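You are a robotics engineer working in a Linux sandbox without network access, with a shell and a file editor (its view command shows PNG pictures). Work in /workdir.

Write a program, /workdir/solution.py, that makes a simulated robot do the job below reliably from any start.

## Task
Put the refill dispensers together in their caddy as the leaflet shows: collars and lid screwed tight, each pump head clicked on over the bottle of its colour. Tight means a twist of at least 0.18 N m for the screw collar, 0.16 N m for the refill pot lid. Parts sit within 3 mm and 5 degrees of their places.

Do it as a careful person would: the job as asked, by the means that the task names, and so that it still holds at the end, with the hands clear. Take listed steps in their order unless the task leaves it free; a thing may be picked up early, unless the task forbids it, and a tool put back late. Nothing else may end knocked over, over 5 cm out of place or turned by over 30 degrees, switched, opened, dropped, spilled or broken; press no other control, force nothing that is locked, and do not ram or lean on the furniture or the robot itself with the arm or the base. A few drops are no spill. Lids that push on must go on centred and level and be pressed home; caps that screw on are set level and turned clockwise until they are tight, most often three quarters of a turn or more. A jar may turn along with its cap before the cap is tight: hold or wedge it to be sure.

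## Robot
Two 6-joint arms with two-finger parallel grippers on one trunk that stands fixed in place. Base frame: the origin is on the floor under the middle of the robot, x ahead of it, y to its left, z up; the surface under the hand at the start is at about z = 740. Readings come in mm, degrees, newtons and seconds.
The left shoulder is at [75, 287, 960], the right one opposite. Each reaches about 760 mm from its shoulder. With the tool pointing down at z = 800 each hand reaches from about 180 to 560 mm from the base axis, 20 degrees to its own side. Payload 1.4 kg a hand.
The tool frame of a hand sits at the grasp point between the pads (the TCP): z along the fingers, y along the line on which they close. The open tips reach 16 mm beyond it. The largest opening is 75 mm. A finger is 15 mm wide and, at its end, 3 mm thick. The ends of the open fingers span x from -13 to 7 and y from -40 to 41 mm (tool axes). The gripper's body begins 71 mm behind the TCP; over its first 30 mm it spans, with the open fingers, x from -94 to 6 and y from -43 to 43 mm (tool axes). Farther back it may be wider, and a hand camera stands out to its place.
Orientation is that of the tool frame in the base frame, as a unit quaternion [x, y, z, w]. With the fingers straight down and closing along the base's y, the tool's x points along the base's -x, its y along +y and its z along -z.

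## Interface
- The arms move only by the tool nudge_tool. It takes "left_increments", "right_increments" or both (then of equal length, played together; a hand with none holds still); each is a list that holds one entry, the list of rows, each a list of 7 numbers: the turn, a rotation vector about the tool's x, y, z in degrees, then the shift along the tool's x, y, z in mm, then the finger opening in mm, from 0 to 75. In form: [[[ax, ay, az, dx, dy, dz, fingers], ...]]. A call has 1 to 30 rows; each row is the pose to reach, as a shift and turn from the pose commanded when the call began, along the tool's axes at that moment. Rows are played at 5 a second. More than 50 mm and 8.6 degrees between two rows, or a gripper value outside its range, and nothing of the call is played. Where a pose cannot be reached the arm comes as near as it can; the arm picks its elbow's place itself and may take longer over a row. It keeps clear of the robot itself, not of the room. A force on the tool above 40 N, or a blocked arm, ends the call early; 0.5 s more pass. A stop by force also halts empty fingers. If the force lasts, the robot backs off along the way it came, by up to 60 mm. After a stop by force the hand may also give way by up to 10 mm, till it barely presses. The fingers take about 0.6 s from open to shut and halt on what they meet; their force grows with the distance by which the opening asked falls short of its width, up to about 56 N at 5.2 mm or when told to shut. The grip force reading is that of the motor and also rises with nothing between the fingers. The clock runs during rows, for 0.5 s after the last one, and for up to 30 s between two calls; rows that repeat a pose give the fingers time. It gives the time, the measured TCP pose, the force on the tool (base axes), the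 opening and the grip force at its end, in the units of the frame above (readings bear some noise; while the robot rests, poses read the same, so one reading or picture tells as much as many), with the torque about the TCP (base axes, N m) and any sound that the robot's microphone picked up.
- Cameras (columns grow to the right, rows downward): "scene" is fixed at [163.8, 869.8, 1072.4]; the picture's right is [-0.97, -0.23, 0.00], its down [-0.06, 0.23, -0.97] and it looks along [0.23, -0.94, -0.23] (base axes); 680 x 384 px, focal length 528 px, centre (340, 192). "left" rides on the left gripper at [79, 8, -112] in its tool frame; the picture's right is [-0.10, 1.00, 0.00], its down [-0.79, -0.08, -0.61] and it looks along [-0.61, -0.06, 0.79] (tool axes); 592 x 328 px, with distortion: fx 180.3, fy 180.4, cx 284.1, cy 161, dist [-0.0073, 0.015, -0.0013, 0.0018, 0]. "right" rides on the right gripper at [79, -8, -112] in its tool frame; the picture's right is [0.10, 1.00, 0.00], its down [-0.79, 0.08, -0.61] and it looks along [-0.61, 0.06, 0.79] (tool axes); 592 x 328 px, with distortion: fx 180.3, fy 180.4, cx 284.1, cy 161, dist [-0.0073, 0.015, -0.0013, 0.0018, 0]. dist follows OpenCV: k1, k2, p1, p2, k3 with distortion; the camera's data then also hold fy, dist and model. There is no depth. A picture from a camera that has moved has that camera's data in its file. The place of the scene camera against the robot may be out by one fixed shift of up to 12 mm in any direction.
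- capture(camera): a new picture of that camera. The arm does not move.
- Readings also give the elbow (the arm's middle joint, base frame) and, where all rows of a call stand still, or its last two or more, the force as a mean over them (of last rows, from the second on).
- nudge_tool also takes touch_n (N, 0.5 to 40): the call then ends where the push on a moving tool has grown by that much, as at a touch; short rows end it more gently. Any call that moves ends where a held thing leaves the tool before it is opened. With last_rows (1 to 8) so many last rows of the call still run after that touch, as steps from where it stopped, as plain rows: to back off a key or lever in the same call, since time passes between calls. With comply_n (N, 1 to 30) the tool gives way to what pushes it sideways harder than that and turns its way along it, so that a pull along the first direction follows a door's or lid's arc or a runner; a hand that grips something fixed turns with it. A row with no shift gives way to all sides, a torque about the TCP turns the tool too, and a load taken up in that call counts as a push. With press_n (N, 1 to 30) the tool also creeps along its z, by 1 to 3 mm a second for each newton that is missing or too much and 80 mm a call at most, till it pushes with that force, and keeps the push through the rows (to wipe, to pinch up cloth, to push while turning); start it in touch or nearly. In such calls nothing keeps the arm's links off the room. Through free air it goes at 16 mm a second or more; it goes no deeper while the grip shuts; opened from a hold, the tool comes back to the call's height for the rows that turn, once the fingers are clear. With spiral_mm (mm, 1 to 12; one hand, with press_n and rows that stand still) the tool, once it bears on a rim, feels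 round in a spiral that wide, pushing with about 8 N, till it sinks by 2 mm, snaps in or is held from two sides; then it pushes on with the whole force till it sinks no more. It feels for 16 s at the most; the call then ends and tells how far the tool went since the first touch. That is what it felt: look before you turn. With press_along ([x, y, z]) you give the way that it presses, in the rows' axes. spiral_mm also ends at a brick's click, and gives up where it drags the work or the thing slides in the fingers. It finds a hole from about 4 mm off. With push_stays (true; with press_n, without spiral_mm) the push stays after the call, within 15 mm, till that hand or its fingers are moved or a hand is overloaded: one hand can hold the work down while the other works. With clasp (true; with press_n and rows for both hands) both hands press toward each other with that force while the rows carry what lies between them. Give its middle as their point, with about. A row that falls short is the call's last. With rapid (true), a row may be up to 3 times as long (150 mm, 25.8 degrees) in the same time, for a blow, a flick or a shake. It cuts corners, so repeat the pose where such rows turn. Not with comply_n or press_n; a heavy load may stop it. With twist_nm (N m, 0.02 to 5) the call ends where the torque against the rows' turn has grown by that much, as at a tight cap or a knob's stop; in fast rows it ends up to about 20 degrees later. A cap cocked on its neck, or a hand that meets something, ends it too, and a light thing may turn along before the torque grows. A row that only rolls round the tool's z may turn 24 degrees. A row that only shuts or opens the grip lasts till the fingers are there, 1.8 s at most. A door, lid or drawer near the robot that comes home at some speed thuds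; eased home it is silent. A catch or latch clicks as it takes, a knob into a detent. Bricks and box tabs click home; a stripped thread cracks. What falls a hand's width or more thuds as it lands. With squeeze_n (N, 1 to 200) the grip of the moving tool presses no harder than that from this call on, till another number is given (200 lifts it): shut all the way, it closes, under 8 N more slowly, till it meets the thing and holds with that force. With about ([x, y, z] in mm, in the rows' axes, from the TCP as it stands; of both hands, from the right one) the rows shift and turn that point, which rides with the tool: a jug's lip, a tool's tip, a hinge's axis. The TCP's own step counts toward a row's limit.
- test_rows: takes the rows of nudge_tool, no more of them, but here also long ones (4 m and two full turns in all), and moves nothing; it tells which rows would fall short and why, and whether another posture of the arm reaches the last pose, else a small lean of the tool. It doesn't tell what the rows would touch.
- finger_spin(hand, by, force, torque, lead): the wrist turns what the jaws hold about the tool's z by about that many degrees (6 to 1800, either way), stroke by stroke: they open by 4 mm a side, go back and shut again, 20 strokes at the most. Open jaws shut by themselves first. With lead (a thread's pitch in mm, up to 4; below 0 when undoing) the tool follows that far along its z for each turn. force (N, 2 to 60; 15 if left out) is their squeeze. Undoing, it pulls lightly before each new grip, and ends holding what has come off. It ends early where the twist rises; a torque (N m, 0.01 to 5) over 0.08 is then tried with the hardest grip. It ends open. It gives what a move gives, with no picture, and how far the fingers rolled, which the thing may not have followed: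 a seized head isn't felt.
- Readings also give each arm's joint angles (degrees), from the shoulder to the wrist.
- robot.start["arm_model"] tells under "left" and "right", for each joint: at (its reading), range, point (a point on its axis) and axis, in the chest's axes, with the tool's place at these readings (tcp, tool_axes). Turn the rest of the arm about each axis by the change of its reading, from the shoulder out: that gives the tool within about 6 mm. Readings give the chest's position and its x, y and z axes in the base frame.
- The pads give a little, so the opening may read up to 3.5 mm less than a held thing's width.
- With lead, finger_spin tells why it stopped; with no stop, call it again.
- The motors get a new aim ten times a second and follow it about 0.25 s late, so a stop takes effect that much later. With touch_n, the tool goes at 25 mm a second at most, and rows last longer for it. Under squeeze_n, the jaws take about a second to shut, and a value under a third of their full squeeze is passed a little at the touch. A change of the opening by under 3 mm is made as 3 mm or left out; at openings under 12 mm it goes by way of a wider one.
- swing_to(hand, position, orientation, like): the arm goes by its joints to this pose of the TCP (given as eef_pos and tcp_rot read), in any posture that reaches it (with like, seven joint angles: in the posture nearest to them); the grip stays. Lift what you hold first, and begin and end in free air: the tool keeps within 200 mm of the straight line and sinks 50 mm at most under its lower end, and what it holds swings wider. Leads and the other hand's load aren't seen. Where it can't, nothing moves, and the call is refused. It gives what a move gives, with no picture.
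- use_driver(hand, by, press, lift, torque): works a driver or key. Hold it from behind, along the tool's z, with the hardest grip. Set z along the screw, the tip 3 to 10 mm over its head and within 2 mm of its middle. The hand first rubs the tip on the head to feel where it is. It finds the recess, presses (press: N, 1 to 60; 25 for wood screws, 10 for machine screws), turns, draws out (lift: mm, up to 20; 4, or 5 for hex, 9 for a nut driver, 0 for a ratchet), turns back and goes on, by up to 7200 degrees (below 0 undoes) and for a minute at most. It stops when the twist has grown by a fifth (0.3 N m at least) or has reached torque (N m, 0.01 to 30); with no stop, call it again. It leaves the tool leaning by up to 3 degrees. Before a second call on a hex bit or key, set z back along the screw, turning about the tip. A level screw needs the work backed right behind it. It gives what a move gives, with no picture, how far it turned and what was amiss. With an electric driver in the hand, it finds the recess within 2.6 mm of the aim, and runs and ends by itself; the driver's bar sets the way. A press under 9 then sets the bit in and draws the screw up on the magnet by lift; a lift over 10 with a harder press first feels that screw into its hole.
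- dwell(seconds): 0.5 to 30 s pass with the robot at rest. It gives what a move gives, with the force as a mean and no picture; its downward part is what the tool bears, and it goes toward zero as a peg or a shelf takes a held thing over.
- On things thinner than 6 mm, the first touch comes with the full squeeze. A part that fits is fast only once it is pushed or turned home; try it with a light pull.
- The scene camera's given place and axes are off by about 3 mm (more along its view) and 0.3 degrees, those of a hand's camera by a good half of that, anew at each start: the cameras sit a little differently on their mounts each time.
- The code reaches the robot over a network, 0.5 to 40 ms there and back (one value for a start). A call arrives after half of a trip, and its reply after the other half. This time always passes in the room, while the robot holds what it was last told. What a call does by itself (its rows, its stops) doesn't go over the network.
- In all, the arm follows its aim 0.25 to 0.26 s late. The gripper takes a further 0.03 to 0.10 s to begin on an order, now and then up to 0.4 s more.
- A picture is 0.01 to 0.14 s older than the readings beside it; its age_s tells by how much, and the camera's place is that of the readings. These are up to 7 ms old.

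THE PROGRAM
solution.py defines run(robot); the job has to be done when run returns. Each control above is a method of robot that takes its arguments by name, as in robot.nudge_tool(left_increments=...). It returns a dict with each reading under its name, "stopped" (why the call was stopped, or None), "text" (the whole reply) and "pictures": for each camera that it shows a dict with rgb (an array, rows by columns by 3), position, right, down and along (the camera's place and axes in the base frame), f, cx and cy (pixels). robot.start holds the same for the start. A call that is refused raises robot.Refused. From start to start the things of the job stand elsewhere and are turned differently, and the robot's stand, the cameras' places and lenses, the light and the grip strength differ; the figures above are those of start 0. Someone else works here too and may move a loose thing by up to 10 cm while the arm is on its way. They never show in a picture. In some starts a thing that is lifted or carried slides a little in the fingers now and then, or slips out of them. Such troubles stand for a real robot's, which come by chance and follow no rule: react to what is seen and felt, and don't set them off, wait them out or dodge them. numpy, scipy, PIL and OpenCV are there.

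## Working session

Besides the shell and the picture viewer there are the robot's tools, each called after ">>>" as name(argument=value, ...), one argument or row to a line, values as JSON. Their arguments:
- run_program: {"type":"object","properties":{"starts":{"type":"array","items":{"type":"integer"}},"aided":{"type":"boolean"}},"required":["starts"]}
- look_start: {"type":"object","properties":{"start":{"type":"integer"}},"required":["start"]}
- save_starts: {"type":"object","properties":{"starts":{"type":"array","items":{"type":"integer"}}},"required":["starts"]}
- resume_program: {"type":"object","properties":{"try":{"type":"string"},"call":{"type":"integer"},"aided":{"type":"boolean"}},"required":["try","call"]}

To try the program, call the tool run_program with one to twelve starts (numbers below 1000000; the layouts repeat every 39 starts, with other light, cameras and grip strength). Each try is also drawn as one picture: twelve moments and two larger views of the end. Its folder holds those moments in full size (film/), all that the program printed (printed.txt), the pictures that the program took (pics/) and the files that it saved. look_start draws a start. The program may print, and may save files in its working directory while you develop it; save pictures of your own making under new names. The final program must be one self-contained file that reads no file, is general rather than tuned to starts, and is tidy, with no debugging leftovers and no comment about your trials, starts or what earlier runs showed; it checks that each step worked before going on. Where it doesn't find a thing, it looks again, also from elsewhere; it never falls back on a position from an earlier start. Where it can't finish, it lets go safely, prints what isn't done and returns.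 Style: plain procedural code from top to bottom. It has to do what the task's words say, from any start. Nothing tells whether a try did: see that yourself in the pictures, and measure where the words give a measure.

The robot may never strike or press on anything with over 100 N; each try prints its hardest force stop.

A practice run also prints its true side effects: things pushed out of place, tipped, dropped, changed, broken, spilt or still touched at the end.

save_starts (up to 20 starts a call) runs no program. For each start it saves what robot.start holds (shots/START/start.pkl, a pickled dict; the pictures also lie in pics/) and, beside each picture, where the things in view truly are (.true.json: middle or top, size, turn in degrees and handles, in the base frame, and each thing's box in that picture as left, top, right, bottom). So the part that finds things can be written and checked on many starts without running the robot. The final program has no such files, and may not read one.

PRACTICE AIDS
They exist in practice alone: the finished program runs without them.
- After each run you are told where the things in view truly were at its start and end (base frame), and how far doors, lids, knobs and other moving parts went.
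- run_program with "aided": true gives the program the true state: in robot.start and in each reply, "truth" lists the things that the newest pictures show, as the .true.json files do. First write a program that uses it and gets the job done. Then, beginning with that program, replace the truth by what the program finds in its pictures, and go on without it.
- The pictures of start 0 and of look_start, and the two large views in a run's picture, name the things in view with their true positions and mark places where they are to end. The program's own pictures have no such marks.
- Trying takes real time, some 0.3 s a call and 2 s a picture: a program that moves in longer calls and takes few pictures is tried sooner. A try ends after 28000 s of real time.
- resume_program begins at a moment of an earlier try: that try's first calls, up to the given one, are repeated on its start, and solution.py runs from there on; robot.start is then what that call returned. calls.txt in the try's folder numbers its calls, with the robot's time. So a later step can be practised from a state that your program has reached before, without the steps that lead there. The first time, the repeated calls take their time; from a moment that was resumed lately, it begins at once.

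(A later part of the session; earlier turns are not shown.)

```bash
cd /workdir; cat src/50_calibration.py src/55_finding.py
```

```text
# ---------------------------------------------------------------- calibration

def polar_pose(hand, azimuth, radius, z, pitch=0.0, yaw=0.0):
    """A tool pose given about the hand's own shoulder, with angles counted outward."""
    azimuth, yaw = SIDE[hand] * azimuth, SIDE[hand] * yaw
    place = shoulder(hand) + radius * heading(azimuth)
    return pose([place[0], place[1], z], tool_axes(azimuth + yaw, pitch))


def swing(hand, T, opening=None):
    joints = sweep(hand, S.aim[hand], joints_at(hand, T))
    return play(hand, joints + joints[-1:] * 2, opening)


def parking_pose(hand):
    """Up and aside; what the hand holds stays level."""
    pitch = 0 if S.holding[hand] is None else max(-np.degrees(np.arcsin(aim(hand)[2, 0])), 0)
    return polar_pose(hand, 10, 260 + 3 * pitch, 1000, pitch)


def park(hand):
    swing(hand, parking_pose(hand))


def vantage(hand, target, distance, yaw=0.0, pitch=0.0, roll=0.0, lowest=900.0):
    """A pose in reach from which the hand's camera shows the target clear of the fingers."""
    outward = bearing(target - shoulder(hand))
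    R = tool_axes(outward + yaw, pitch, roll)
    place = target - R @ (MOUNT[hand][:3, 3] + distance * np.array([-0.33, 0.0, 0.94]))
    place[2] = max(place[2], lowest)
    for back in sorted(range(-200, 300, 10), key=abs):
        T = pose(place - back * heading(outward), R)
        if joint_room(joints_at(hand, T)) > 5 and T[0, 3] > 215:
            return T
    return None


def sight_caddy(view, guesses):
    """The caddy as one view shows it, starting from these poses, or None."""
    caddy = SimpleNamespace(kind="caddy")
    spread = [20, 20, 15, 4, 4, 6]
    fits = [fit_edges(caddy, T, [view], spread, (6, 4, 3, 2, 2)) for T in guesses]
    best = max(fits, key=lambda fit: fit.match * (fit.count > 70))
    fits = [best] + [fit_edges(caddy, best.T @ pose([shift, 0, 0]), [view], spread, (4, 3, 2, 2)) for shift in (-62, 62)]
    best = max(fits, key=lambda fit: fit.match * (fit.count > 70))
    best.view, best.camera = view, view.camera
    return best if best.match > 0.8 and best.count > 70 else None


def set_errors(x):
    """Sets the arms' model from a list of errors: the trunk's, then each arm's seat, joints and camera."""
    chest = pose([0, 0, 960])
    trunk = chest @ moved(np.eye(4), x[:6]) @ inverse(chest)
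    for hand, (seat, zero, mount) in zip(SIDE, x[6:42].reshape(2, 3, 6)):
        S.stand[hand] = trunk @ moved(pose(shoulder(hand)), seat) @ pose(-shoulder(hand))
        S.zero[hand] = zero
        S.flange[hand] = moved(MOUNT[hand], mount) @ inverse(MOUNT[hand])


def calibrate(sightings):
    """Fits the arms' errors so that all sightings show one caddy that stands level on the table."""
    first = sightings[0].T
    level = pose([first[0, 3], first[1, 3], TABLE], rot_z(bearing(first[:, 0])))
    arm = [2, 2, 2, 0.3, 0.3, 0.01] + [1.2, 1.2, 1.2, 2.5, 2.5, 3] + [1, 1, 1, 0.15, 0.15, 0.15]
    stiffness = 1 / np.array([8, 6, 4, 0.5, 1.0, 0.8] + arm + arm + [100, 100, 30]) ** 2
    noise = np.diag([0.4, 0.4, 0.3, 0.06, 0.06, 0.06]) ** 2
    scales = [np.linalg.cholesky(np.linalg.inv(np.linalg.inv(s.information) + noise)).T for s in sightings]
    seen = [s.T if s.T[:3, 0] @ level[:3, 0] > 0 else s.T @ pose([0, 0, 0], rot_z(180)) for s in sightings]

    def misses(x):
        set_errors(x)
        caddy = moved(level, np.array([x[42], x[43], 0, 0, 0, x[44]]))
        return np.concatenate([scale @ difference(s.camera @ inverse(camera_pose(s.view)) @ caddy, T)
                               for s, scale, T in zip(sightings, scales, seen)])

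    x = np.zeros(len(stiffness))
    for scale in (100, 30, 10, 5, 3, 2, 2):
        miss = misses(x)
        if scale > 4:
            J = np.array([misses(x + 0.001 * e) - miss for e in np.eye(len(x))]).T / 0.001
        weight = np.repeat(1 / (1 + (miss.reshape(-1, 6) ** 2).mean(1) / scale ** 2), 6)
        x -= np.linalg.solve(J.T @ (J * weight[:, None]) + np.diag(stiffness), J.T @ (weight * miss) + stiffness * x)
    miss = misses(x).reshape(-1, 6)
    S.errors = x
    return moved(level, np.array([x[42], x[43], 0, 0, 0, x[44]])), np.sqrt((miss ** 2).mean(1))


def survey(hand):
    """Pictures of the hand's half of the table."""
    views = []
    for azimuth, radius, pitch in ((25, 300, 10), (15, 440, 20), (-12, 450, 20), (-15, 330, 15), (-42, 340, 15),
                                   (-40, 250, 0), (0, 230, 0)):
        swing(hand, polar_pose(hand, azimuth + (0, -8, 8)[S.attempt % 3], radius, 960, pitch))
        views.append(look(hand))
    return views


def study_caddy(hand, T):
    """Sightings of the caddy from postures that differ in every joint."""
    views, sightings = [], []
    for distance, yaw, pitch, roll in ((250, 0, 10, 0), (240, -60, 5, 20), (270, -25, 30, -20),
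                                       (300, 0, 40, 0), (270, 25, 30, 20), (240, 60, 5, -20)):
        spot = vantage(hand, T[:3, 3] + UP * CADDY_TOP, distance, yaw, pitch, roll, lowest=920)
        if spot is not None:
            swing(hand, spot)
            views.append(look(hand))
            sighting = sight_caddy(views[-1], [T] + [guess for _, guess in caddy_guesses(views[-1])[:2]])
            sightings += [sighting] if sighting else []
    return views, sightings


def learn_the_arms():
    """Looks over the table and calibrates both arms on the caddy; gives the views and the caddy's pose."""
    views = []
    set_errors(np.zeros(42))
    for hand in SIDE:
        park(hand)
    for hand in SIDE:
        views += survey(hand)
        park(hand)
    sightings = [sight_caddy(view, [guess for _, guess in caddy_guesses(view)[:3]]) for view in views]
    sightings = sorted(filter(None, sightings), key=lambda s: -s.match * min(s.count, 150))
    if not sightings:
        raise Mishap("the caddy is not to be seen")
    for hand in SIDE:
        T, _ = calibrate(sightings)
        more_views, more_sightings = study_caddy(hand, T)
        views, sightings = views + more_views, sightings + more_sightings
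        park(hand)
    T, misses = calibrate(sightings)
    note("calibration", [s.view.hand[0] for s in sightings], misses)
    agreeing = [sighting.view.hand for sighting, miss in zip(sightings, misses) if miss < 3]
    if min(map(agreeing.count, SIDE)) < 4 or len(agreeing) < 0.75 * len(sightings):
        raise Mishap("the pictures of the caddy do not agree")
    for view in views:
        view.camera = camera_pose(view)
    return views, T
# ---------------------------------------------------------------- finding things

CELL = 3.0
XS, YS = np.arange(130, 740, CELL), np.arange(-690, 690, CELL)
NUMBERS = itertools.count()
LYING = rot_x(90)
# The ways in which a kind of thing can rest, as turns from upright.
RESTS = {"bottle": [np.eye(3), LYING], "pot": [np.eye(3), LYING, rot_x(180)],
         "lid": [np.eye(3), rot_x(180)], "collar": [np.eye(3), LYING, rot_x(180)],
         "head": [np.eye(3), rot_x(180), LYING @ rot_z(76.5), LYING @ rot_z(-76.5)], "insert": [rot_x(83.5)],
         "caddy": [np.eye(3)]}
UPRIGHT = {"bottle": 0.15, "pot": 0.2, "lid": 0.08, "collar": 0.08, "head": 0.04, "insert": 0.0}  # how much likelier that is


def new_thing(kind, T=None, colour=None):
    thing = SimpleNamespace(number=next(NUMBERS), kind=kind, T=T, colour=colour, held=None, match=1.0, seat=None, failed=[])
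    S.things.append(thing)
    return thing


def things_of(*kinds):
    return [thing for thing in S.things if thing.kind in kinds and thing.T is not None]


@functools.lru_cache(None)
def hulls(kind):
    """The corners of each convex piece of a thing."""
    return [np.array([high[0] * heading(a) + z * UP for a in range(0, 360, 30) for z in (low[2], high[2])] if is_round
                     else list(itertools.product(*zip(low, high)))) for is_round, low, high in SOLIDS[kind]]


def silhouette(view, kind, T, corner=(0, 0), size=None):
    """The pixels that a thing at pose T covers, in the whole picture or in a window of it."""
    mask = np.zeros(size or view.free.shape, np.uint8)
    for points in hulls(kind):
        points = apply(T, points)
        if ((points - view.camera[:3, 3]) @ view.camera[:3, 2]).min() > 5:
            pixels = np.clip(project(view.lens, view.camera, points) - corner, -2000, 2000)
            cv2.fillConvexPoly(mask, cv2.convexHull(np.round(8 * pixels).astype(np.int32)), 1, shift=3)
    return mask


def unexplained(view, thing):
    """The part of a picture in which neither the gripper nor another known thing shows."""
    covered = sum(silhouette(view, other.kind, other.T) for other in things_of("rack", *RESTS) if other is not thing)
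    return (view.free > 0) & (cv2.dilate(covered, np.ones((3, 3), np.uint8)) == 0)


def share_maps(views, names, z, masks=None):
    """For each colour and each cell of a level plane, the share of the views that show the colour there."""
    grid = np.stack(np.broadcast_arrays(XS[:, None], YS[None, :], float(z)), -1)
    total = np.zeros(grid.shape[:2] + (len(names) + 1,))
    for view, mask in zip(views, masks or [view.free > 0 for view in views]):
        layers = np.dstack([mask & colours(view)[name] for name in names] + [mask]).astype(np.float32)
        ray = view.camera[:3, 3] - grid
        steepness = np.maximum(ray[..., 2], 0) / np.linalg.norm(ray, axis=2)
        total += sample(layers, project(view.lens, view.camera, grid)) * (steepness ** 3 * (steepness > 0.25))[..., None]
    return np.moveaxis(total[..., :-1] / (total[..., -1:] + 0.01), -1, 0).astype(np.float32)


def best_patch(layers, yaws, allowed):
    """The level pose at which rectangles, each (map, x from, x to, y from, y to, weight), hold the most."""
    best, reach = (-np.inf, None), 80
    offsets = np.stack(np.meshgrid(*[CELL * np.arange(-reach, reach + 1)] * 2, indexing="ij"), -1)
    for yaw in yaws:
        x, y = np.moveaxis(offsets @ rot_z(yaw)[:2, :2], -1, 0)
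        score = 0
        for image, x0, x1, y0, y1, weight in layers:
            inside = np.clip(np.minimum.reduce([x - x0, x1 - x, y - y0, y1 - y]) / CELL + 0.5, 0, 1)
            score = score + cv2.filter2D(image, -1, (weight * inside).astype(np.float32), borderType=cv2.BORDER_CONSTANT)
        i, j = np.unravel_index(np.where(allowed, score, -np.inf).argmax(), score.shape)
        if score[i, j] > best[0]:
            best = score[i, j], pose([XS[i], YS[j], TABLE], rot_z(yaw))
    return best[1]


def find_furniture(views):
    """Finds the boards, the rack, the leaflet, the walls, the cloth and the table's front edge."""
    wood, grey, white = share_maps(views, ("wood", "grey", "white"), TABLE + 4)
    x, y = np.meshgrid(XS, YS, indexing="ij")
    new_thing("shelf", np.eye(4))
    for kind, side in (("tray", y > 0), ("board", y < 0)):
        a, b = extent(kind)[1][:2]
        layers = [(grey - wood, -a, a, -b, b, 1), (wood, -a - 20, a + 20, -b - 20, b + 20, 1), (wood, -a, a, -b, b, -1)]
        board = new_thing(kind, best_patch(layers, range(-120, -59, 2), side))
        board.T = fit_edges(board, board.T, views, [4, 4, 0.1, 0.01, 0.01, 2], (4, 3, 2, 2)).T
    new_thing("rack", board.T @ pose([0, RACK_Y, BOARD_TOP]))
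    layers = [(white - wood, -210, 210, 0, 25, 1), (wood - white, -235, 235, -25, 0, 1),
              (wood - white, -250, -215, 0, 25, 1), (wood - white, 215, 250, 0, 25, 1)]
    new_thing("leaflet", best_patch(layers, range(-110, -69, 2), x > 450))
    pink = share_maps(views, ("pink",), TABLE + 25)[0]
    cloth = cv2.erode((pink > 0.7).astype(np.uint8), cv2.getStructuringElement(cv2.MORPH_ELLIPSE, (21, 21)))
    rim = cloth > cv2.erode(cloth, np.ones((3, 3), np.uint8))
    for place in np.c_[x[rim], y[rim]]:
        if all(np.linalg.norm(place - other.T[:2, 3]) > 35 for other in things_of("cloth")):
            new_thing("cloth", pose([*place, TABLE]))
    middle = (XS > board.T[0, 3] - 150) & (XS < board.T[0, 3] + 100)
    walled = ((grey + white)[middle] > 0.5).mean(0) > 0.6
    for turn, side, near in ((0, 1, things_of("tray")[0]), (180, -1, board)):
        beyond = side * YS[walled & (side * (YS - near.T[1, 3]) > 150)]
        new_thing("wall", pose([400, side * (beyond.min(initial=700) - 8), TABLE], rot_z(turn)))
    front = XS[(wood[:, np.abs(YS) < 300] > 0.7).mean(1) > 0.6].min()
    patches = cv2.connectedComponents((pink > 0.5).astype(np.uint8))[1]
    S.table = (x > front) & ~np.isin(patches, patches[cloth > 0])


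def ground_at(points, rim=3.0):
    """The height of the table, or of a board or its rim, under points."""
    inside = np.max([(extent(board.kind)[1][:2] - np.abs(apply(inverse(board.T), points)[..., :2])).min(-1)
                     for board in things_of("tray", "board")], 0)
    return TABLE + (inside > 0) * (BOARD_TOP + rim * (inside < 5))


def middle_of(kind):
    return UP * extent(kind)[0][2]


def centre(thing):
    return apply(thing.T, middle_of(thing.kind))


def resting(kind, R, place):
    """The pose of a thing, turned by R, that rests with its middle over a place."""
    lowest = (np.vstack(hulls(kind)) @ R[2]).min()
    return pose([*(place[:2] - R[:2] @ middle_of(kind)), ground_at([*place[:2], TABLE], 0) - lowest], R)


def likeness(thing, T, windows):
    """How well a thing at pose T matches a patch of its colour in the windows, from 0 to 1; each may be a little off."""
    both = either = 0.0
    for w in windows:
        shape = silhouette(w.view, thing.kind, T, w.corner, w.open.shape)
        inside, around = (cv2.matchTemplate(w.padded, mask.astype(np.float32), cv2.TM_CCORR)
                          for mask in (shape, cv2.dilate(shape, w.margin) - shape))
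        shown = np.count_nonzero(shape & w.open)
        best = (w.discount * inside / (shown + around + 1)).argmax()
        both += w.weight * min(inside.flat[best], shown) * w.discount.flat[best]
        either += w.weight * (shown + around.flat[best])
    return both / max(either, 1e-9)


def windows_round(thing, point, views, masks):
    """The best few views of a point, each cut down to what lies near it."""
    windows, radius = [], np.linalg.norm(np.vstack(hulls(thing.kind)) - middle_of(thing.kind), axis=1).max() + 7
    cross = np.vstack([np.eye(3), -np.eye(3)])
    for view, mask in zip(views, masks):
        ray = point - view.camera[:3, 3]
        distance, squareness = np.linalg.norm(ray), unit(ray) @ view.camera[:3, 2] * -unit(ray)[2]
        around = project(view.lens, view.camera, point + radius * cross @ view.camera[:3, :3].T)
        low, high = np.clip([around.min(0), around.max(0) + 1], 0, mask.shape[::-1]).astype(int)
        core = sample(mask.astype(np.float32), project(view.lens, view.camera, point + 0.35 * radius * cross)).mean()
        if core > 0.6 and squareness > 0.25 and (high - low).min() > 4:
            cut = np.s_[low[1]:high[1], low[0]:high[0]]
            colour = (colours(view)[thing.colour] & mask)[cut].astype(np.uint8)
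            gap = int((3600 if thing.kind in JARS else 400) / distance) // 2 * 2 + 1
            colour = cv2.morphologyEx(np.pad(colour, gap), cv2.MORPH_CLOSE, np.ones((gap, gap), np.uint8))[gap:-gap, gap:-gap] & mask[cut]
            shifts = np.arange(-3, 4) * distance / view.lens["f"]
            windows.append(SimpleNamespace(view=view, corner=low, open=mask[cut], padded=np.pad(colour, 3).astype(np.float32),
                                           margin=np.ones((int(1000 / distance) * 2 + 3,) * 2, np.uint8), rank=distance / (core ** 2 * squareness),
                                           discount=1 - 0.004 * np.add.outer(shifts ** 2, shifts ** 2),
                                           weight=(core * squareness) ** 2 / np.prod(np.ptp(around, axis=0)) / distance))
    return sorted(windows, key=lambda w: w.rank)[:4]


def climb(thing, R, place, windows):
    """Shifts and turns a resting thing for as long as it covers its colour better."""
    x = np.array([place[0], place[1], 0.0])
    best = likeness(thing, resting(thing.kind, R, x), windows)
    for size in (5, 2.5, 1.2):
        for step in size * np.vstack([np.diag([1, 1, 3]), np.diag([-1, -1, -3])]):
            for _ in range(4):
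                score = likeness(thing, resting(thing.kind, rot_z((x + step)[2]) @ R, x + step), windows)
                if score <= best:
                    break
                x, best = x + step, score
    return best, resting(thing.kind, rot_z(x[2]) @ R, x)


def spots_for(thing, views, masks):
    """The places where the views show a patch of the thing's colour and about its size."""
    size, points = min(extent(thing.kind)[1][0], 16) / CELL, []
    taken = [other for other in things_of("leaflet", "wall", "cloth", *RESTS) if other is not thing]
    for z in TABLE + np.array({"bottle": (70, 25), "pot": (50, 25)}.get(thing.kind, (13,))):
        share = share_maps(views, (thing.colour,), z, masks)[0]
        score = cv2.GaussianBlur(share, (0, 0), 0.6 * size) - cv2.GaussianBlur(share, (0, 0), 2.5 * size)
        peaks = np.argwhere(S.table & (score > 0.08) & (score == cv2.dilate(score, np.ones((11, 11), np.uint8))))
        spots = [np.array([XS[i], YS[j], TABLE + 4 + middle_of(thing.kind)[2]]) for i, j in sorted(peaks, key=lambda p: -score[tuple(p)])]
        points += [spot for spot in spots if all(gap_to(other, np.r_[spot, 0][None]) > 3 for other in taken)
                   and all(np.linalg.norm(spot - point) > 8 for point in points)][:5]
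    return points


def edge_match(thing, T, views):
    """The pose near T that the views bear out by their edges, each on its own, and how well they do."""
    others = [other for other in things_of("rack", *RESTS) if other is not thing]
    fits = [fit_edges(thing, T, [view], [3, 3, 0.3, 0.1, 0.1, 8], (4, 3, 2, 2), others, SWELL[thing.kind]) for view in views]
    step = np.median([difference(fit.T, T) for fit in fits], 0) * [1, 1, 0, 0, 0, 1]
    return sum(fit.match * fit.count for fit in fits) / (sum(fit.count for fit in fits) + 5), moved(T, step)


def find(thing, views, near=None):
    """Looks for a thing that rests on the table or a board, and notes its pose; tells whether it is there."""
    masks, found, checked = [unexplained(view, thing) for view in views], [], []
    for point in spots_for(thing, views, masks):
        windows = windows_round(thing, point, views, masks)
        for rest in RESTS[thing.kind] if windows and (near is None or np.linalg.norm((point - near)[:2]) < 25) else ():
            turns = sorted((rot_z(yaw) @ rest for yaw in range(0, 360, 20)),
                           key=lambda R: -likeness(thing, resting(thing.kind, R, point), windows))
            found.append((*climb(thing, turns[0], point, windows), windows))
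    for score, T, windows in sorted(found, key=lambda item: -item[0])[:5]:
        for yaw in (0, -25, 25) if thing.kind in JARS else (0,):
            match, fitted = edge_match(thing, turned(T, apply(T, middle_of(thing.kind)), yaw * UP), [w.view for w in windows[:3]])
            checked.append((score + match + UPRIGHT[thing.kind] * (T[2, 2] > 0.9), score, match, fitted))
    checked.sort(key=lambda item: -item[0])
    note("  find", thing.kind, thing.colour, [(round(float(m), 2), round(float(s), 2), T[:2, 3].round().tolist(), round(tilt_of(T))) for t, s, m, T in checked[:5]])
    if not checked or checked[0][0] < 1.1 or checked[0][2] < 0.42:
        return False
    thing.score, _, _, thing.T = checked[0]
    thing.seat = None
    return True
```

```bash
cd /workdir; cat src/60_clear.py src/62_looking.py
```

```text
# ---------------------------------------------------------------- keeping clear

@functools.lru_cache(None)
def gripper_balls(opening):
    """Balls that make up the hand, as rows of centre and radius in the tool frame."""
    balls = []
    for z in (16, 10, 3, -4, -12, -20, -29, -38, -48, -56, -62, -70):
        front = np.interp(-z, (-16, 20, 48, 62), (-6, -42, -74, -94))
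        thick = np.interp(-z, (-16, 20, 48, 62), (3, 11, 22, 26))
        thin = np.interp(-z, (20, 48), (3, thick))
        for share in np.linspace(0, 1, int((7 - front) / 12) + 2):
            for outward in (0, thick + share * (thin - thick)):
                balls += [(7 + share * (front - 7), side * (opening / 2 + outward), z, 0) for side in (-1, 1)]
    balls += [(x, y, -86, 16) for x in (-79, -56, -32, -9) for y in (-28, -9, 9, 28)]
    balls += [(-44, 0, -120, 32), (-44, 0, -166, 45), (87, 0, -123, 25)] + [(x, 0, -127, 8) for x in (5, 25, 45)]
    return np.array(balls)


@functools.lru_cache(None)
def thing_balls(kind):
    """Points on a thing's skin, in the form of gripper_balls."""
    points = []
    for is_round, low, high in SOLIDS[kind]:
        for z in np.linspace(low[2], high[2], int((high[2] - low[2]) / 12) + 2):
            if is_round:
                points += [high[0] * heading(angle) + z * UP for angle in range(0, 360, 45)]
            else:
                xs, ys = (np.linspace(low[i], high[i], int((high[i] - low[i]) / 14) + 2) for i in (0, 1))
                points += [(x, y, z) for x in xs for y in ys[[0, -1]]] + [(x, y, z) for x in xs[[0, -1]] for y in ys]
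    return np.c_[points, np.zeros(len(points))]


def placed(T, balls):
    return np.c_[apply(T, balls[:, :3]), balls[:, 3]]


def gap_to(thing, balls):
    """The least distance between balls and a thing."""
    local = (balls[:, :3] - thing.T[:3, 3]) @ thing.T[:3, :3]
    nearest = np.inf
    for is_round, low, high in SOLIDS[thing.kind]:
        out = np.abs(local - (low + high) / 2) - (high - low) / 2
        if is_round:
            out = np.c_[np.hypot(local[:, 0], local[:, 1]) - high[0], out[:, 2]]
        distance = np.linalg.norm(np.maximum(out, 0), axis=1) + np.minimum(out.max(1), 0)
        nearest = min(nearest, (distance - balls[:, 3]).min())
    return nearest


def clearance(balls, skip=()):
    """The least distance between balls and the things that stand about, up to 40."""
    nearest = 40.0
    low, high = (balls[:, :3] - balls[:, 3:]).min(0) - nearest, (balls[:, :3] + balls[:, 3:]).max(0) + nearest
    for thing in things_of("shelf", "leaflet", "wall", "cloth", "rack", *RESTS):
        if thing.held is None and thing not in skip:
            middle, half = extent(thing.kind)
            middle, half = apply(thing.T, middle), np.abs(thing.T[:3, :3]) @ half
            if (middle + half > low).all() and (middle - half < high).all():
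                nearest = min(nearest, gap_to(thing, balls))
    return nearest


def headroom(balls):
    """How far the lowest ball is over the table or a board."""
    return (balls[:, 2] - balls[:, 3] - ground_at(balls[:, :3])).min()


def hand_balls(hand):
    """The hand with what it holds."""
    balls, load = gripper_balls(round(width(hand))), S.holding[hand]
    return balls if load is None else np.vstack([balls, placed(load.held, thing_balls(load.kind))])


def drawn_in(hand, T):
    """The pose, brought toward the shoulder as far as the arm's reach asks for; or None."""
    inward = unit((shoulder(hand) - T[:3, 3]) * [1, 1, 0])
    for distance in range(0, 160, 10):
        nearer = pose(T[:3, 3] + distance * inward, T[:3, :3])
        if joint_room(joints_at(hand, nearer)) > 3:
            return nearer
    return None


def travel(hand, goal, opening=None):
    """Takes the hand up, across and down to the goal, no higher than it must go to clear everything."""
    if S.working not in (None, hand):
        travel(S.working, parking_pose(S.working))
    S.working = hand
    start, balls = aim(hand), hand_balls(hand)
    if opening is not None:
        balls = np.vstack([balls, gripper_balls(round(opening))])
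    enough = min(4, *(clearance(placed(T, balls)) - 1 for T in (start, goal)))
    is_plumb = np.abs(difference(goal, start)[[0, 1, 3, 4, 5]]).max() < 8
    ways = [(0, [S.aim[hand]], way) for way in [straight(hand, start, goal, 20)] if way and is_plumb]
    for height in () if ways else np.arange(min(start[2, 3], goal[2, 3]), 1100, 20):
        a, b = (drawn_in(hand, raised(T, max(height - T[2, 3], 0))) for T in (start, goal))
        up, down = (None, None) if a is None or b is None else (straight(hand, start, a, 25), straight(hand, b, goal, 20))
        if up and down:
            qa, qb = up[-1], joints_at(hand, b)
            across = np.vstack([placed(tool_at(hand, q), balls) for q in np.linspace(qa, qb, 4 + int(np.abs(qb - qa).max() / 2.5))])
            ends = clearance(np.vstack([placed(tool_at(hand, q), balls) for q in up + down]))
            lack = max(17 - min(clearance(across), headroom(across)), 0) + 3 * max(enough - ends, 0)
            ways.append((lack, up, sweep(hand, qa, qb) + down))
            if lack == 0:
                break
    lack, up, onward = min(ways, key=lambda way: way[0], default=(np.inf, None, None))
    if lack > 0:
        note("  travel lacks", round(lack, 1))
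    if lack > 25:
        raise Mishap("there is no free way")
    play(hand, up + onward + onward[-1:], opening, len(up) - 1)
    check_way(hand)


def stance_cost(hand, T, opening, rise, skip=(), wanted=12.0):
    """How bad it is to come down from a height to pose T and work there; infinite where it cannot be done."""
    q = joints_at(hand, T)
    room = joint_room(q)
    if room < 4 or (room := min(room, joint_room(joints_at(hand, raised(T, rise))))) < 4:
        return np.inf
    balls = placed(T, gripper_balls(round(opening)))
    column = np.vstack([balls + [0, 0, z, 0] for z in np.linspace(0, rise, int(np.ceil(rise / 15)) + 1)])
    gap = min(clearance(column, skip), headroom(balls[balls[:, 3] > 0]))
    if gap < wanted / 4:
        return np.inf
    return (max(22 - room, 0) / 12) ** 2 + (3 * max(1 - gap / wanted, 0)) ** 2 + (q[5] / 100) ** 2
# ---------------------------------------------------------------- looking closely

def hidden_share(eye, target, blinds):
    """How much of what lies round a point these things hide from an eye."""
    points = target + 8 * np.vstack([np.eye(3), -np.eye(3)])
    return np.any([is_hidden(apply(inverse(b.T), eye), apply(inverse(b.T), points), b.kind, 3) for b in blinds], 0).mean()


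def viewpoint(target, distance, skip=(), direction=None):
    """The best hand and pose for a picture of a point, if asked from a direction; and how bad they are."""
    best = np.inf, None, None
    blinds = [thing for thing in things_of("rack", *RESTS) if thing not in skip]
    hands = [hand for hand in SIDE if S.holding[hand] is None]
    for hand, yaw, pitch, lean, extra in itertools.product(hands, (0, -35, 35, -70, 70), (12, 25, 0, 38, 50), (19, 7), (0, 35, 70)):
        R = tool_axes(bearing(target - shoulder(hand)) + yaw, pitch)
        ray = R @ rot_y(-lean) @ UP
        eye = target - (distance + extra) * ray
        cost = 0.5 * (hand != S.working) + (extra / 40) ** 2 + 4 * (pitch > 40)
        cost += 12 * (1 + ray @ direction) if direction is not None else (yaw / 90) ** 2 + ((pitch + lean - 30) / 25) ** 2
        T = pose(eye - R @ MOUNT[hand][:3, 3], R)
        if cost < best[0] and (cost := cost + stance_cost(hand, T, 75, 0, wanted=35)) < best[0]:
            best = min(best, (cost + 8 * hidden_share(eye, target, blinds), hand, T), key=lambda option: option[0])
    return best


def look_at(target, distance, skip=(), direction=None):
    _, hand, T = viewpoint(target, distance, skip, direction)
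    if hand is None:
        raise Mishap("no hand can get a view of the place")
    travel(hand, T, 75)
    return look(hand)


def slant(angle):
    """The direction of a camera that looks down at a slant, from the robot's side or by an angle beside it."""
    return unit(UP - 0.6 * heading(angle))


def standing(thing, loose):
    """The freedoms of a thing that stands on something."""
    is_round = thing.kind in ("lid", "collar", "insert") and abs(thing.T[2, 2]) > 0.9
    return [loose, loose, 0.3, 0.1, 0.1, 0.01 if is_round else loose * (3 if thing.kind == "head" else 1)]


def refit(thing, views, spread, reaches=(4, 3, 2, 2), scatter=0.0):
    """Fits a thing anew near where it is thought to be; tells whether the views bear that out, None where they hide it."""
    others = [other for other in things_of("rack", *RESTS) if other is not thing]
    shifts = [np.zeros(3)] + [scatter * heading(angle) for angle in range(0, 360, 60) if scatter]
    starts = [moved(thing.T, np.r_[shift, 0, 0, yaw]) for shift in shifts for yaw in ((0, -8, 8) if thing.kind == "head" else (0,))]
    fits = [fit_edges(thing, T, views, spread, reaches, others, swell=SWELL[thing.kind]) for T in starts]
    fit = max(fits, key=lambda fit: fit.match)
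    note("  refit", thing.kind, fit.count, round(fit.match, 2), round(fit.size, 3), difference(fit.T, thing.T))
    if fit.count < 12:
        return None
    if fit.match < (0.55 if thing.kind in ("caddy", "rack") else 0.45):
        return False
    thing.T, thing.match = fit.T, fit.match
    if thing is S.caddy:
        follow_caddy()
    return True


def rack_places():
    return [things_of("rack")[0].T @ pose([along, 0, 10]) for along in RACK_HOLES]


def in_rack(thing):
    return thing.kind == "insert" and thing.seat is None and thing.T[2, 2] > 0.9


def resight(thing, views, loose, reaches=(4, 3, 2, 2), scatter=0.0):
    """Like refit for a thing that stands about; an insert in the rack is placed by the rack."""
    if in_rack(thing):
        rack, board = things_of("rack")[0], things_of("board")[0]
        if refit(rack, views[-1:], [4, 4, 1, 0.2, 0.2, 2], (6, 4, 3, 2, 2), 6):
            board.T = pose([*apply(rack.T, [0, -RACK_Y, 0])[:2], TABLE], rot_z(bearing(rack.T[:, 0])))
            for insert in filter(in_rack, things_of("insert")):
                insert.T = min(rack_places(), key=lambda T: np.linalg.norm((T - insert.T)[:3, 3]))
            loose, reaches, scatter = 0.3, (2, 2), 0
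    return refit(thing, views, standing(thing, loose), reaches, scatter)


def sweeps(last):
    """Ever more pictures in which to look for a thing: round its last place, then all over the table."""
    if last is not None:
        yield [look_at(last, 300, direction=slant(angle)) for angle in (-50, 50)]
    board, tray = things_of("board")[0], things_of("tray")[0]
    sides = [(board, -1), (tray, 1)] if last is None or last[1] < 0 else [(tray, 1), (board, -1)]
    for near, side in sides:
        yield [look_at(near.T[:3, 3] + [x, side * y, 0], 270, direction=unit(UP - [0.4, 0, 0]))
               for x, y in ((-90, 110), (150, 90), (150, -90), (-90, -110), (-60, -280), (120, -280))]


def locate(thing):
    """Finds a loose thing from close by, and looks farther round where it is not at its last place."""
    last = None if thing.T is None else centre(thing)
    distance = 190 + np.linalg.norm(extent(thing.kind)[1])
    views = [] if last is None else [look_at(last, distance, [thing])]
    if views and in_rack(thing) and resight(thing, views, 3, scatter=4):
        return
    if views and find(thing, views, last) and thing.score > 1.5 and thing.T[2, 2] > 0.9:
        return
    for views in itertools.chain([views] if views else [], sweeps(last)):
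        if find(thing, views):
            place = centre(thing)
            close = [look_at(place, distance, [thing], slant(angle)) for angle in (-45, 45)]
            if find(thing, close, place):
                return
    thing.T = None
    raise Mishap("it is not to be seen")


def follow_caddy():
    """Moves what sits in the caddy along with it."""
    for thing in S.things:
        if thing.seat is not None:
            thing.T = seat_at(*thing.seat)


def seat_at(pocket, height):
    return S.caddy.T @ seat_pose(pocket, height)


def likely_caddies(views):
    """Poses near which the views may show the caddy, going by its empty pockets and by the colours of its jars."""
    jars, yaw = [jar for jar in things_of(*JARS) if jar.seat], bearing(S.caddy.T[:, 0])
    guesses = [pose(T[:3, 3], rot_z(yaw + wrap(bearing(T[:, 0]) - yaw, 180))) @ pose([along, 0, 0])
               for view in views if len(jars) < 3 for _, T in caddy_guesses(view)[:2] for along in (0, -62, 62)]
    layers = []
    for jar in jars:
        share, x = share_maps(views, (jar.colour,), jar.T[2, 3] + SOLIDS[jar.kind][0][2][2])[0], POCKETS[jar.seat[0]]
        layers += [(share, x - 20, x + 20, -20, 20, 2), (share, x - 32, x + 32, -32, 32, -0.7)]
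    if layers:
        T = best_patch(layers, yaw + np.arange(-60, 61, 4), True)
        guesses += [T] + [moved(T, np.r_[size * heading(angle), 0, 0, 0]) for size in (9, 18) for angle in range(0, 360, 45)]
    return guesses


def locate_caddy():
    """Finds the caddy from close by, and looks farther round where it is not at its last place."""
    caddy, inside = S.caddy, [thing for thing in S.things if thing.seat]
    enough = 0.75 - 0.035 * min(len(inside), 4)

    def shows(view):
        return refit(caddy, [view], standing(caddy, 5), (6, 4, 3, 2, 2)) and caddy.match > enough

    first = look_at(centre(caddy), 260, inside + [caddy])
    if shows(first):
        return
    for views in itertools.chain([[first]], sweeps(centre(caddy))):
        fits = [fit_edges(caddy, T, views, standing(caddy, 10), (7, 5, 3, 2, 2), inside) for T in likely_caddies(views)]
        best = max(fits, key=lambda fit: fit.match * (fit.count > 60))
        note("  caddy search", len(views), best.count, best.match, difference(best.T, caddy.T))
        if best.match > enough and best.count > 60:
            caddy.T = best.T
            follow_caddy()
            if shows(look_at(centre(caddy), 260, inside + [caddy])):
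                return
    raise Mishap("the caddy is not to be seen")


def lettering(view, side):
    """How much more fine detail the middle of a long side of the caddy has than the wood round it."""
    along, up = np.meshgrid(np.arange(-60, 60.1, 0.5), np.arange(4, 26.1, 0.5))
    face = apply(S.caddy.T, np.stack([along, np.full_like(along, 38 * side), up], -1))
    light = np.log(sample(view.image.mean(2), project(view.lens, view.camera, face), cv2.INTER_CUBIC).clip(0) + 4)
    detail = np.abs(cv2.GaussianBlur(light, (0, 0), 1.5, sigmaY=2.5) - cv2.GaussianBlur(light, (0, 0), 6, sigmaY=2.5))
    band = np.abs(up - 15) < 5
    return np.percentile(detail[band & (np.abs(along) < 26)], 75) / np.percentile(detail[np.abs(along) > 32], 75)


def find_front():
    """Tells the caddy's front by its logo, and turns its pose round where that is on the other side."""
    caddy, votes = S.caddy, []
    faces = [(side, apply(caddy.T, [0, 38 * side, 15]), unit(1.3 * side * caddy.T[:3, 1] + UP)) for side in (-1, 1)]
    side, middle, direction = min(faces, key=lambda face: viewpoint(face[1], 150, [caddy], face[2])[0])
    for turn in (0, -25, 25):
        view = look_at(middle, 150, [caddy], rot_z(turn) @ direction)
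        if not refit(caddy, [view], standing(caddy, 5), (6, 4, 3, 2, 2)):
            raise Mishap("it is not where it was")
        votes.append(np.log(lettering(view, side) / 1.7))
        note("  lettering", side, np.exp(votes[-1]) * 1.7)
        if abs(sum(votes)) > 0.35:
            break
    if (sum(votes) > 0) == (side > 0):
        caddy.T = caddy.T @ pose([0, 0, 0], rot_z(180))
```

```bash
cd /workdir; cat src/65_grips.py src/70_handling.py
```

```text
# ---------------------------------------------------------------- choosing grips

# Width, height of the pads' middle over the foot, and how far that point lies beyond the TCP.
GRIP = {"bottle": (40, 60, 0), "pot": (40, 35, 7), "lid": (43.4, 11, 8), "collar": (30, 11.5, 8),
        "head": (18, 11.5, 8), "insert": (12, 97, 8), "caddy": (21, 23, 6)}
# From what height a thing is taken, and from what height it is put.
RISE = {"bottle": (60, 45), "pot": (50, 45), "lid": (45, 30), "collar": (45, 50), "head": (45, 30),
        "insert": (95, 100), "caddy": (45, 20)}
# After what turn about its axis a thing looks the same, as far as grips go.
PERIOD = {"bottle": 90, "pot": 90, "lid": 15, "collar": 15, "insert": 15, "head": 360, "caddy": 360}
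ENDWISE = (13.5, 166.5, 193.5, 346.5)  # grips on a head from its back to the tip of its nozzle


def grips(kind, rolls):
    """The grips on a kind of thing, as the hand's yaw, pitch and roll in the thing's frame."""
    yaws = {"caddy": (90, 270), "head": (65, 90, 115, 262, 270, 278) + ENDWISE}.get(kind, range(0, 360, PERIOD[kind]))
    low, high = {"caddy": (7.5, 45), "insert": (-45, 60)}.get(kind, (-180, 180))
    return itertools.product(yaws, np.arange(low, high, 7.5), rolls)


def grip_width(kind, yaw):
    return 35 if yaw in ENDWISE else GRIP[kind][0]


@functools.lru_cache(None)
def grip_pose(kind, yaw, pitch, roll=0):
    """The tool's pose in the frame of a thing that it grips."""
    _, height, beyond = GRIP[kind]
    R = tool_axes(yaw, pitch, roll)
    if yaw in ENDWISE:
        return pose([0, -8.5, 14] - R @ [-4, 0, 10], R)
    return pose(height * UP - beyond * R[:, 2], R)


def sinking(T, opening):
    """By how much a pose has to be raised for the fingers to stay off the ground."""
    return max(2.5 - headroom(placed(T, gripper_balls(round(opening)))), 0)


def stack_at(T):
    """The things that stand on the upright axis through pose T."""
    return [thing for thing in things_of(*RESTS) if np.linalg.norm((thing.T - T)[:2, 3]) < 8]


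def stances(thing, places, putting, seated=False, rolls=(0,)):
    """For each hand and grip, the cheapest of the places (cost, pose) at which it can take or put the thing."""
    kind, best = thing.kind, {}
    for extra, T in places:
        skip = [thing] + (stack_at(T) if seated else []) + (things_of("rack") if kind == "insert" and T[2, 2] > 0.9 else [])
        for grip in grips(kind, rolls):
            yaw, pitch, roll = grip
            P, opening = T @ grip_pose(kind, *grip), grip_width(kind, yaw) + (10 if putting else 17)
            if P[2, 2] > -0.55 or abs(P[2, 1]) > 0.1 + abs(roll) / 57 or seated and yaw in ENDWISE:
                continue
            sink = sinking(P, opening) if P[2, 3] < TABLE + 45 else 0
            base = extra + ((180 - tilt_of(P)) / 28) ** 2 + (sink / (4 if putting else 2.2)) ** 2 + (roll / 12) ** 2
            base += 1.5 * np.cos(np.radians(yaw)) ** 2 * seated + 2 * (yaw in ENDWISE)
            base += (kind == "head") * seated * (max(abs(pitch) - 15, 0) / 5) ** 2
            base += sum(5 * (np.abs(difference(P, failed)) < 15).all() for failed in thing.failed)
            for hand in SIDE:
                known = best.get((hand, grip), (np.inf,))[0]
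                if sink < (9 if putting else 5.5) and base < known:
                    cost = base + stance_cost(hand, raised(P, sink), opening, RISE[kind][putting], skip)
                    if cost < known and not putting and kind != "insert":
                        eye = (P @ MOUNT[hand])[:3, 3]
                        cost += sum(1.5 * hidden_share(eye + UP * z, apply(T, middle_of(kind)), things_of("rack")) for z in (0, 12, 45))
                    if cost < known:
                        best[hand, grip] = cost, T
    return best


def link(kind, takes, puts, slack=(0,)):
    """The cheapest way to take and put with one grip; the thing may be let go askew by the slack."""
    ends, plan = {}, SimpleNamespace(cost=np.inf)
    for ((hand, put), (cost, T)), askew in itertools.product(puts.items(), slack):
        key, end = (hand, put[0] % PERIOD[kind], wrap(put[1] + askew), put[2]), (cost + (askew / 7) ** 2, put, T)
        ends[key] = min(ends.get(key, end), end, key=lambda option: option[0])
    for (hand, take), (cost, _) in takes.items():
        more, put, T = ends.get((hand, take[0] % PERIOD[kind], *take[1:]), (np.inf, None, None))
        if cost + more < plan.cost:
            plan = SimpleNamespace(cost=cost + more, hand=hand, take=take, put=put, goal=T,
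                                   turn=grip_pose(kind, *put) @ inverse(grip_pose(kind, *take)))
    return plan


def room_map(skip):
    """For each cell of the table, how far it is to the nearest thing or edge."""
    free = S.table.astype(np.uint8)
    for thing in things_of("tray", "board", "leaflet", "wall", "rack", *RESTS):
        for points in hulls(thing.kind) if thing is not skip else ():
            cells = cv2.convexHull(np.round((apply(thing.T, points)[:, 1::-1] - [YS[0], XS[0]]) / CELL).astype(np.int32))
            cv2.drawContours(free, [cells], 0, 0, 1 if thing.kind in ("tray", "board") else -1)
    return CELL * cv2.distanceTransform(free, cv2.DIST_L2, 5)


def room_for(kind, R, spots, room):
    """How much room a thing, turned by R, has on each of the spots."""
    points = spots[:, None] + ((thing_balls(kind)[:, :3] - middle_of(kind)) @ R.T)[:, :2]
    return sample(room, (points[..., ::-1] - [YS[0], XS[0]]) / CELL).min(1)


def free_places(thing, R, room, count):
    """Places (cost, pose) in easy reach where the thing, turned by R, has room to rest."""
    spots = np.array(list(itertools.product(range(270, 520, 15), range(-480, 481, 15))), float)
    gaps = room_for(thing.kind, R, spots, room)
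    costs = (np.maximum(45 - gaps, 0) / 16) ** 2 + np.where(gaps > 9, 0, np.inf)
    costs += (np.linalg.norm(spots - centre(thing)[:2], axis=1) / 300) ** 2
    costs += np.min([((np.linalg.norm(spots - shoulder(hand)[:2], axis=1) - 350) / 70) ** 2 for hand in SIDE], 0)
    places = []
    while len(places) < count and costs.min() < np.inf:
        spot = spots[costs.argmin()]
        places.append((costs.min(), resting(thing.kind, R, spot)))
        costs[np.linalg.norm(spots - spot, axis=1) < 70] = np.inf
    return places


def plan_relay(thing, puts):
    """The best move to another place on the table, from where the thing can go on or at least lies better.

    A small thing that stands far out may be taken with the fingers leaning sideways.
    """
    kind, room, best = thing.kind, room_map(thing), SimpleNamespace(total=np.inf)
    takes = stances(thing, [(0, thing.T)], False)
    if kind in ("lid", "collar", "head") and abs(thing.T[2, 2]) > 0.9 and min(takes.values(), default=[99], key=lambda take: take[0])[0] > 6:
        takes = stances(thing, [(0, thing.T)], False, rolls=(0, -8, 8, -16, 16))
    rolls = {grip[2] for _, grip in takes}
    for rest in sorted(RESTS[kind], key=lambda R: -R[2, 2]):
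        yaws = range(0, PERIOD[kind] if rest[2, 2] > 0.9 else 360, 30)
        places = sorted((place for yaw in yaws for place in free_places(thing, rot_z(yaw) @ rest, room, 3)), key=lambda p: p[0])
        for cost, T in places if rest[2, 2] > thing.T[2, 2] - 0.2 and rest[2, 2] < thing.T[2, 2] + 1.3 else ():
            dead_end = 40 + tilt_of(T) / 2
            if cost + 2 + dead_end * (rest[2, 2] < 0.9) * (best.total < 40) < best.total:
                plan = link(kind, takes, stances(thing, [(cost, T)], True, rolls=rolls), (0,) if kind == "caddy" else (0, -7.5, 7.5, -15, 15))
                if plan.cost < best.total:
                    plan.total = plan.cost + min(link(kind, stances(thing, [(0, T)], False), puts).cost, dead_end)
                    best = min(best, plan, key=lambda option: option.total)
    return best


def caddy_places():
    """Places (cost, pose) for the caddy at which both hands can work on it."""
    room, places = room_map(S.caddy), []
    spots = np.array(list(itertools.product(range(300, 481, 15), range(-150, 166, 15))), float)
    for yaw in range(0, 181, 10):
        pockets = spots[:, None] + np.outer(POCKETS, heading(yaw)[:2])
        left, right = (np.linalg.norm(pockets - shoulder(hand)[:2], axis=2) for hand in SIDE)
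        costs = (np.maximum(np.c_[right[:, :3] - 400, left[:, :3] - 460, left[:, 3] - 420], 0) ** 2).sum(1) / 40 ** 2
        costs += (np.maximum(320 - pockets[..., 0], 0) ** 2).sum(1) / 25 ** 2 + 2 * np.cos(np.radians(yaw)) ** 2
        gaps = room_for("caddy", rot_z(yaw), spots, room)
        costs += (np.maximum(35 - gaps, 0) / 14) ** 2
        places += [(cost, pose([*spot, TABLE], rot_z(yaw))) for cost, spot, gap in zip(costs, spots, gaps) if gap > 11]
    return sorted(places, key=lambda place: place[0])[:10]
# ---------------------------------------------------------------- taking and putting

SQUEEZE = {"bottle": 200, "pot": 200, "lid": 30, "collar": 30, "head": 200, "insert": 25, "caddy": 200}
WEIGHT = {"bottle": 0.8, "pot": 0.5, "lid": 0.1, "collar": 0.1, "head": 0.1, "insert": 0.1, "caddy": 1.5}


def held_pose(hand):
    return tool(hand) @ S.holding[hand].held


def measure_load(thing, views, T, before):
    """The pose of a thing in the fingers of a tool at T; it may have slid down and tipped about their line."""
    others, swell = [other for other in things_of("rack", *RESTS) if other is not thing], SWELL[thing.kind]
    pads = pose(apply(T, [0, 0, GRIP[thing.kind][2]]), rot_z(bearing(T[:, 1]) - 90))
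    tips = thing.kind in ("bottle", "pot", "insert")
    firm = fit_edges(thing, before, views, [0.15, 0.4, 0.15, 0.2, 0.2, 0.3], (2, 2), others, swell, pads)
    slid = max((fit_edges(thing, turned(raised(before, -slide), pads[:3, 3], tilt * pads[:3, 1]), views,
                          [0.15, 0.4, 2, 0.2, 2 if tips else 0.5, 0.3], (3, 2, 2), others, swell, pads)
                for slide in (0, 3, 6, 9, 12) for tilt in ((0, -4, 4) if tips else (0,))),
               key=lambda fit: fit.match - 0.006 * np.abs(difference(fit.T, before)[2:]).sum())
    drift = np.abs(difference(firm.T, before)[:3]).max()
    return slid if slid.match > max(firm.match + 0.1 - 0.15 * (drift > 1), 0.6) and slid.T[2, 3] < before[2, 3] + 1 else firm


def check_load(hand):
    """Measures anew how the held thing lies in the fingers; a thin insert is seen against three backgrounds."""
    thing, start, views = S.holding[hand], aim(hand), []
    for aside in (-9, 9, 0) if thing.kind == "insert" else (0,):
        if views or aside:
            go(hand, start @ pose([0, aside, 0]))
        views.append(look(hand))
    for view in views:
        view.camera = views[-1].camera
    fit = measure_load(thing, views, tool(hand), held_pose(hand))
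    note("  load", thing.kind, fit.count, round(fit.match, 2), round(fit.size, 3), difference(fit.T, held_pose(hand)), width(hand))
    thing.T, thing.held = fit.T, inverse(tool(hand)) @ fit.T
    return views[-1]


def shut_on(hand, expected, squeeze):
    """Shuts the fingers; opens them again where they do not hold something of the expected width."""
    opening = S.opening[hand]
    play(hand, [S.q[hand]] * 2, 0, 1, squeeze_n=squeeze)
    if not -5 < width(hand) - expected < 3 + expected / 12:
        found = width(hand)
        set_fingers(hand, opening)
        raise Mishap(f"the fingers shut to {found:.0f} mm instead of {expected:.0f} mm")


def pick(thing, plan):
    """Comes down on a thing with two looks on the way, grips it and lifts it."""
    hand, kind, views = plan.hand, thing.kind, []
    grip, size = grip_pose(kind, *plan.take), grip_width(kind, plan.take[0])

    def over(height):
        return raised(thing.T @ grip, height + sinking(thing.T @ grip, size + 17))

    thing.failed.append(over(0))
    travel(hand, over(45), size + 17)
    for height, reaches in ((12, (6, 4, 3, 2, 2)), (0, (4, 3, 2, 2))):
        views.append(look(hand))
        if resight(thing, views[-1:], 4, reaches) is False or not in_rack(thing) and resight(thing, views, 2) is False:
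            raise Mishap("it is not where it was")
        creep(hand, over(height), 12 if height else 4)
    if settle(hand, over(0), 0.8) > 3:
        raise Mishap("the hand does not get down to it")
    shut_on(hand, size, SQUEEZE[kind])
    T = tool(hand)
    thing.T = pose(-T[:3, 1] * (inverse(T) @ thing.T @ grip)[1, 3]) @ thing.T
    refit(thing, [look(hand)], standing(thing, 0.4 if in_rack(thing) else 1.5), scatter=1.5)
    thing.home, thing.held, thing.seat, thing.failed, S.holding[hand] = thing.T, inverse(T) @ thing.T, None, [], thing
    note("  shut", width(hand), difference(thing.held, inverse(grip)))
    S.load[hand] = lead_for(hand, S.q[hand], UP * WEIGHT[kind], np.zeros(3))
    shift(hand, UP * (92 if in_rack(thing) else 25), pace=12)
    if kind != "insert":
        check_load(hand)


def empty(hand):
    thing = S.holding[hand]
    thing.T = held_pose(hand)
    thing.held, S.holding[hand], S.load[hand] = None, None, np.zeros(6)


def withdraw(hand, height):
    """Lifts the hand straight up, as far as the arm's reach lets it."""
    for rise in range(int(height), 0, -5):
        if straight(hand, aim(hand), raised(tool(hand), rise)):
            go(hand, raised(tool(hand), rise), pace=12)
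            return


def let_go(hand, rise=45):
    opening = min(width(hand) + 12, 75)
    empty(hand)
    set_fingers(hand, opening)
    withdraw(hand, rise)


def bear(hand, T, force, radii=(0, 0), turns=0.0):
    """Pushes the held thing down with a force at its pose T, circling from one radius to the other."""
    held, rows = S.holding[hand].held, []
    shares = np.linspace(0, 1, int(7 * turns))
    offsets = [np.interp(s, (0, 1), radii) * heading(360 * turns * s) for s in shares] + [np.zeros(3)] * 3
    for offset in offsets:
        q = joints_at(hand, moved(T @ inverse(held), np.r_[offset, 0, 0, 0]))
        if joint_room(q) < 0:
            raise Mishap("a pose is out of reach")
        rows.append(q + S.load[hand] + lead_for(hand, q, -UP * force, held[:3, 3]))
    play(hand, filled(hand, rows, 5, 1.2))


def relax(hand):
    """Takes a push off slowly."""
    play(hand, filled(hand, [S.q[hand] + S.load[hand]] * 2, 8, 2))


def hold_at(hand, T, tolerance=0.6):
    """Brings the held thing to pose T; tells whether it has got there."""
    held = S.holding[hand].held
    return settle(hand, T @ inverse(held), tolerance, held[:3, 3]) < 3


def set_down(hand, T, rest):
    """Puts the held thing on the table at pose T, from which it settles into the resting pose."""
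    thing = S.holding[hand]
    T = resting(thing.kind, T[:3, :3], apply(rest, middle_of(thing.kind)))
    travel(hand, raised(T, 22) @ inverse(thing.held))
    check_load(hand)
    T = raised(T, sinking(T @ inverse(thing.held), width(hand) + 12))
    creep(hand, raised(T, 1) @ inverse(thing.held))
    bear(hand, T, 1 + WEIGHT[thing.kind])
    let_go(hand, 60)
    thing.T = rest


def fetch(thing, goals, seated):
    """Takes a thing up so that it can be put at one of the goals; where no grip does, it is moved on the table first."""
    for _ in range(4):
        locate_caddy() if thing is S.caddy else locate(thing)
        takes, puts = stances(thing, [(0, thing.T)], False), stances(thing, goals(), True, seated)
        plan = link(thing.kind, takes, puts)
        relay = plan_relay(thing, puts) if plan.cost > 14 else SimpleNamespace(total=np.inf)
        note(" plan", thing.kind, thing.colour, centre(thing), round(tilt_of(thing.T)), round(bearing(thing.T[:, 0])), len(takes), len(puts),
             [(round(p.cost, 1), p.hand, p.take, p.put, p.goal[:3, 3]) for p in (plan, relay) if hasattr(p, "hand")], relay.total)
        if plan.cost < relay.total + 6:
            pick(thing, plan)
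            return plan
        if relay.total == np.inf:
            break
        pick(thing, relay)
        set_down(relay.hand, relay.goal @ relay.turn, relay.goal)
    raise Mishap("no grip takes it there")


def put_aside(hand):
    """Puts the held thing on a free spot of the table, or an insert back into the rack."""
    thing = S.holding[hand]
    if thing.kind == "insert" and thing.home[2, 2] > 0.9:
        base = raised(thing.home, -REST["insert"])
        travel(hand, raised(base, HOVER["insert"][0]) @ inverse(thing.held))
        if not (descend(hand, base) and hold_at(hand, raised(base, CATCH["insert"] + 3)) and feel_in(hand, base)):
            raise Mishap("it does not go back into the rack")
        let_go(hand)
        return
    thing.T, room = held_pose(hand), room_map(thing)
    places = [(cost + stance_cost(hand, T @ inverse(thing.held), width(hand) + 12, RISE[thing.kind][1]), T)
              for yaw in range(0, 360, 45) for cost, T in free_places(thing, rot_z(yaw) @ thing.home[:3, :3], room, 3)]
    cost, T = min(places, key=lambda place: place[0], default=(np.inf, None))
    if cost == np.inf:
        raise Mishap("there is no place to put it")
    set_down(hand, T, T)


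def recover():
    """Gets the hands empty and clear after a mishap; tells whether they are."""
    try:
        for hand in sorted(SIDE, key=lambda hand: hand != S.working):
            thing = S.holding[hand]
            if thing is not None and width(hand) < 3:
                empty(hand)
                thing.T = resting(thing.kind, RESTS[thing.kind][0], centre(thing))
            if hand == S.working:
                relax(hand)
                if S.holding[hand] is None and S.opening[hand] == 0:
                    set_fingers(hand, min(width(hand) + 12, 75))
                withdraw(hand, 50 if S.holding[hand] is None else RISE[thing.kind][1])
            if S.holding[hand] is not None:
                put_aside(hand)
    except Mishap as mishap:
        print(f"getting clear: {mishap}")
        return False
    return True
```

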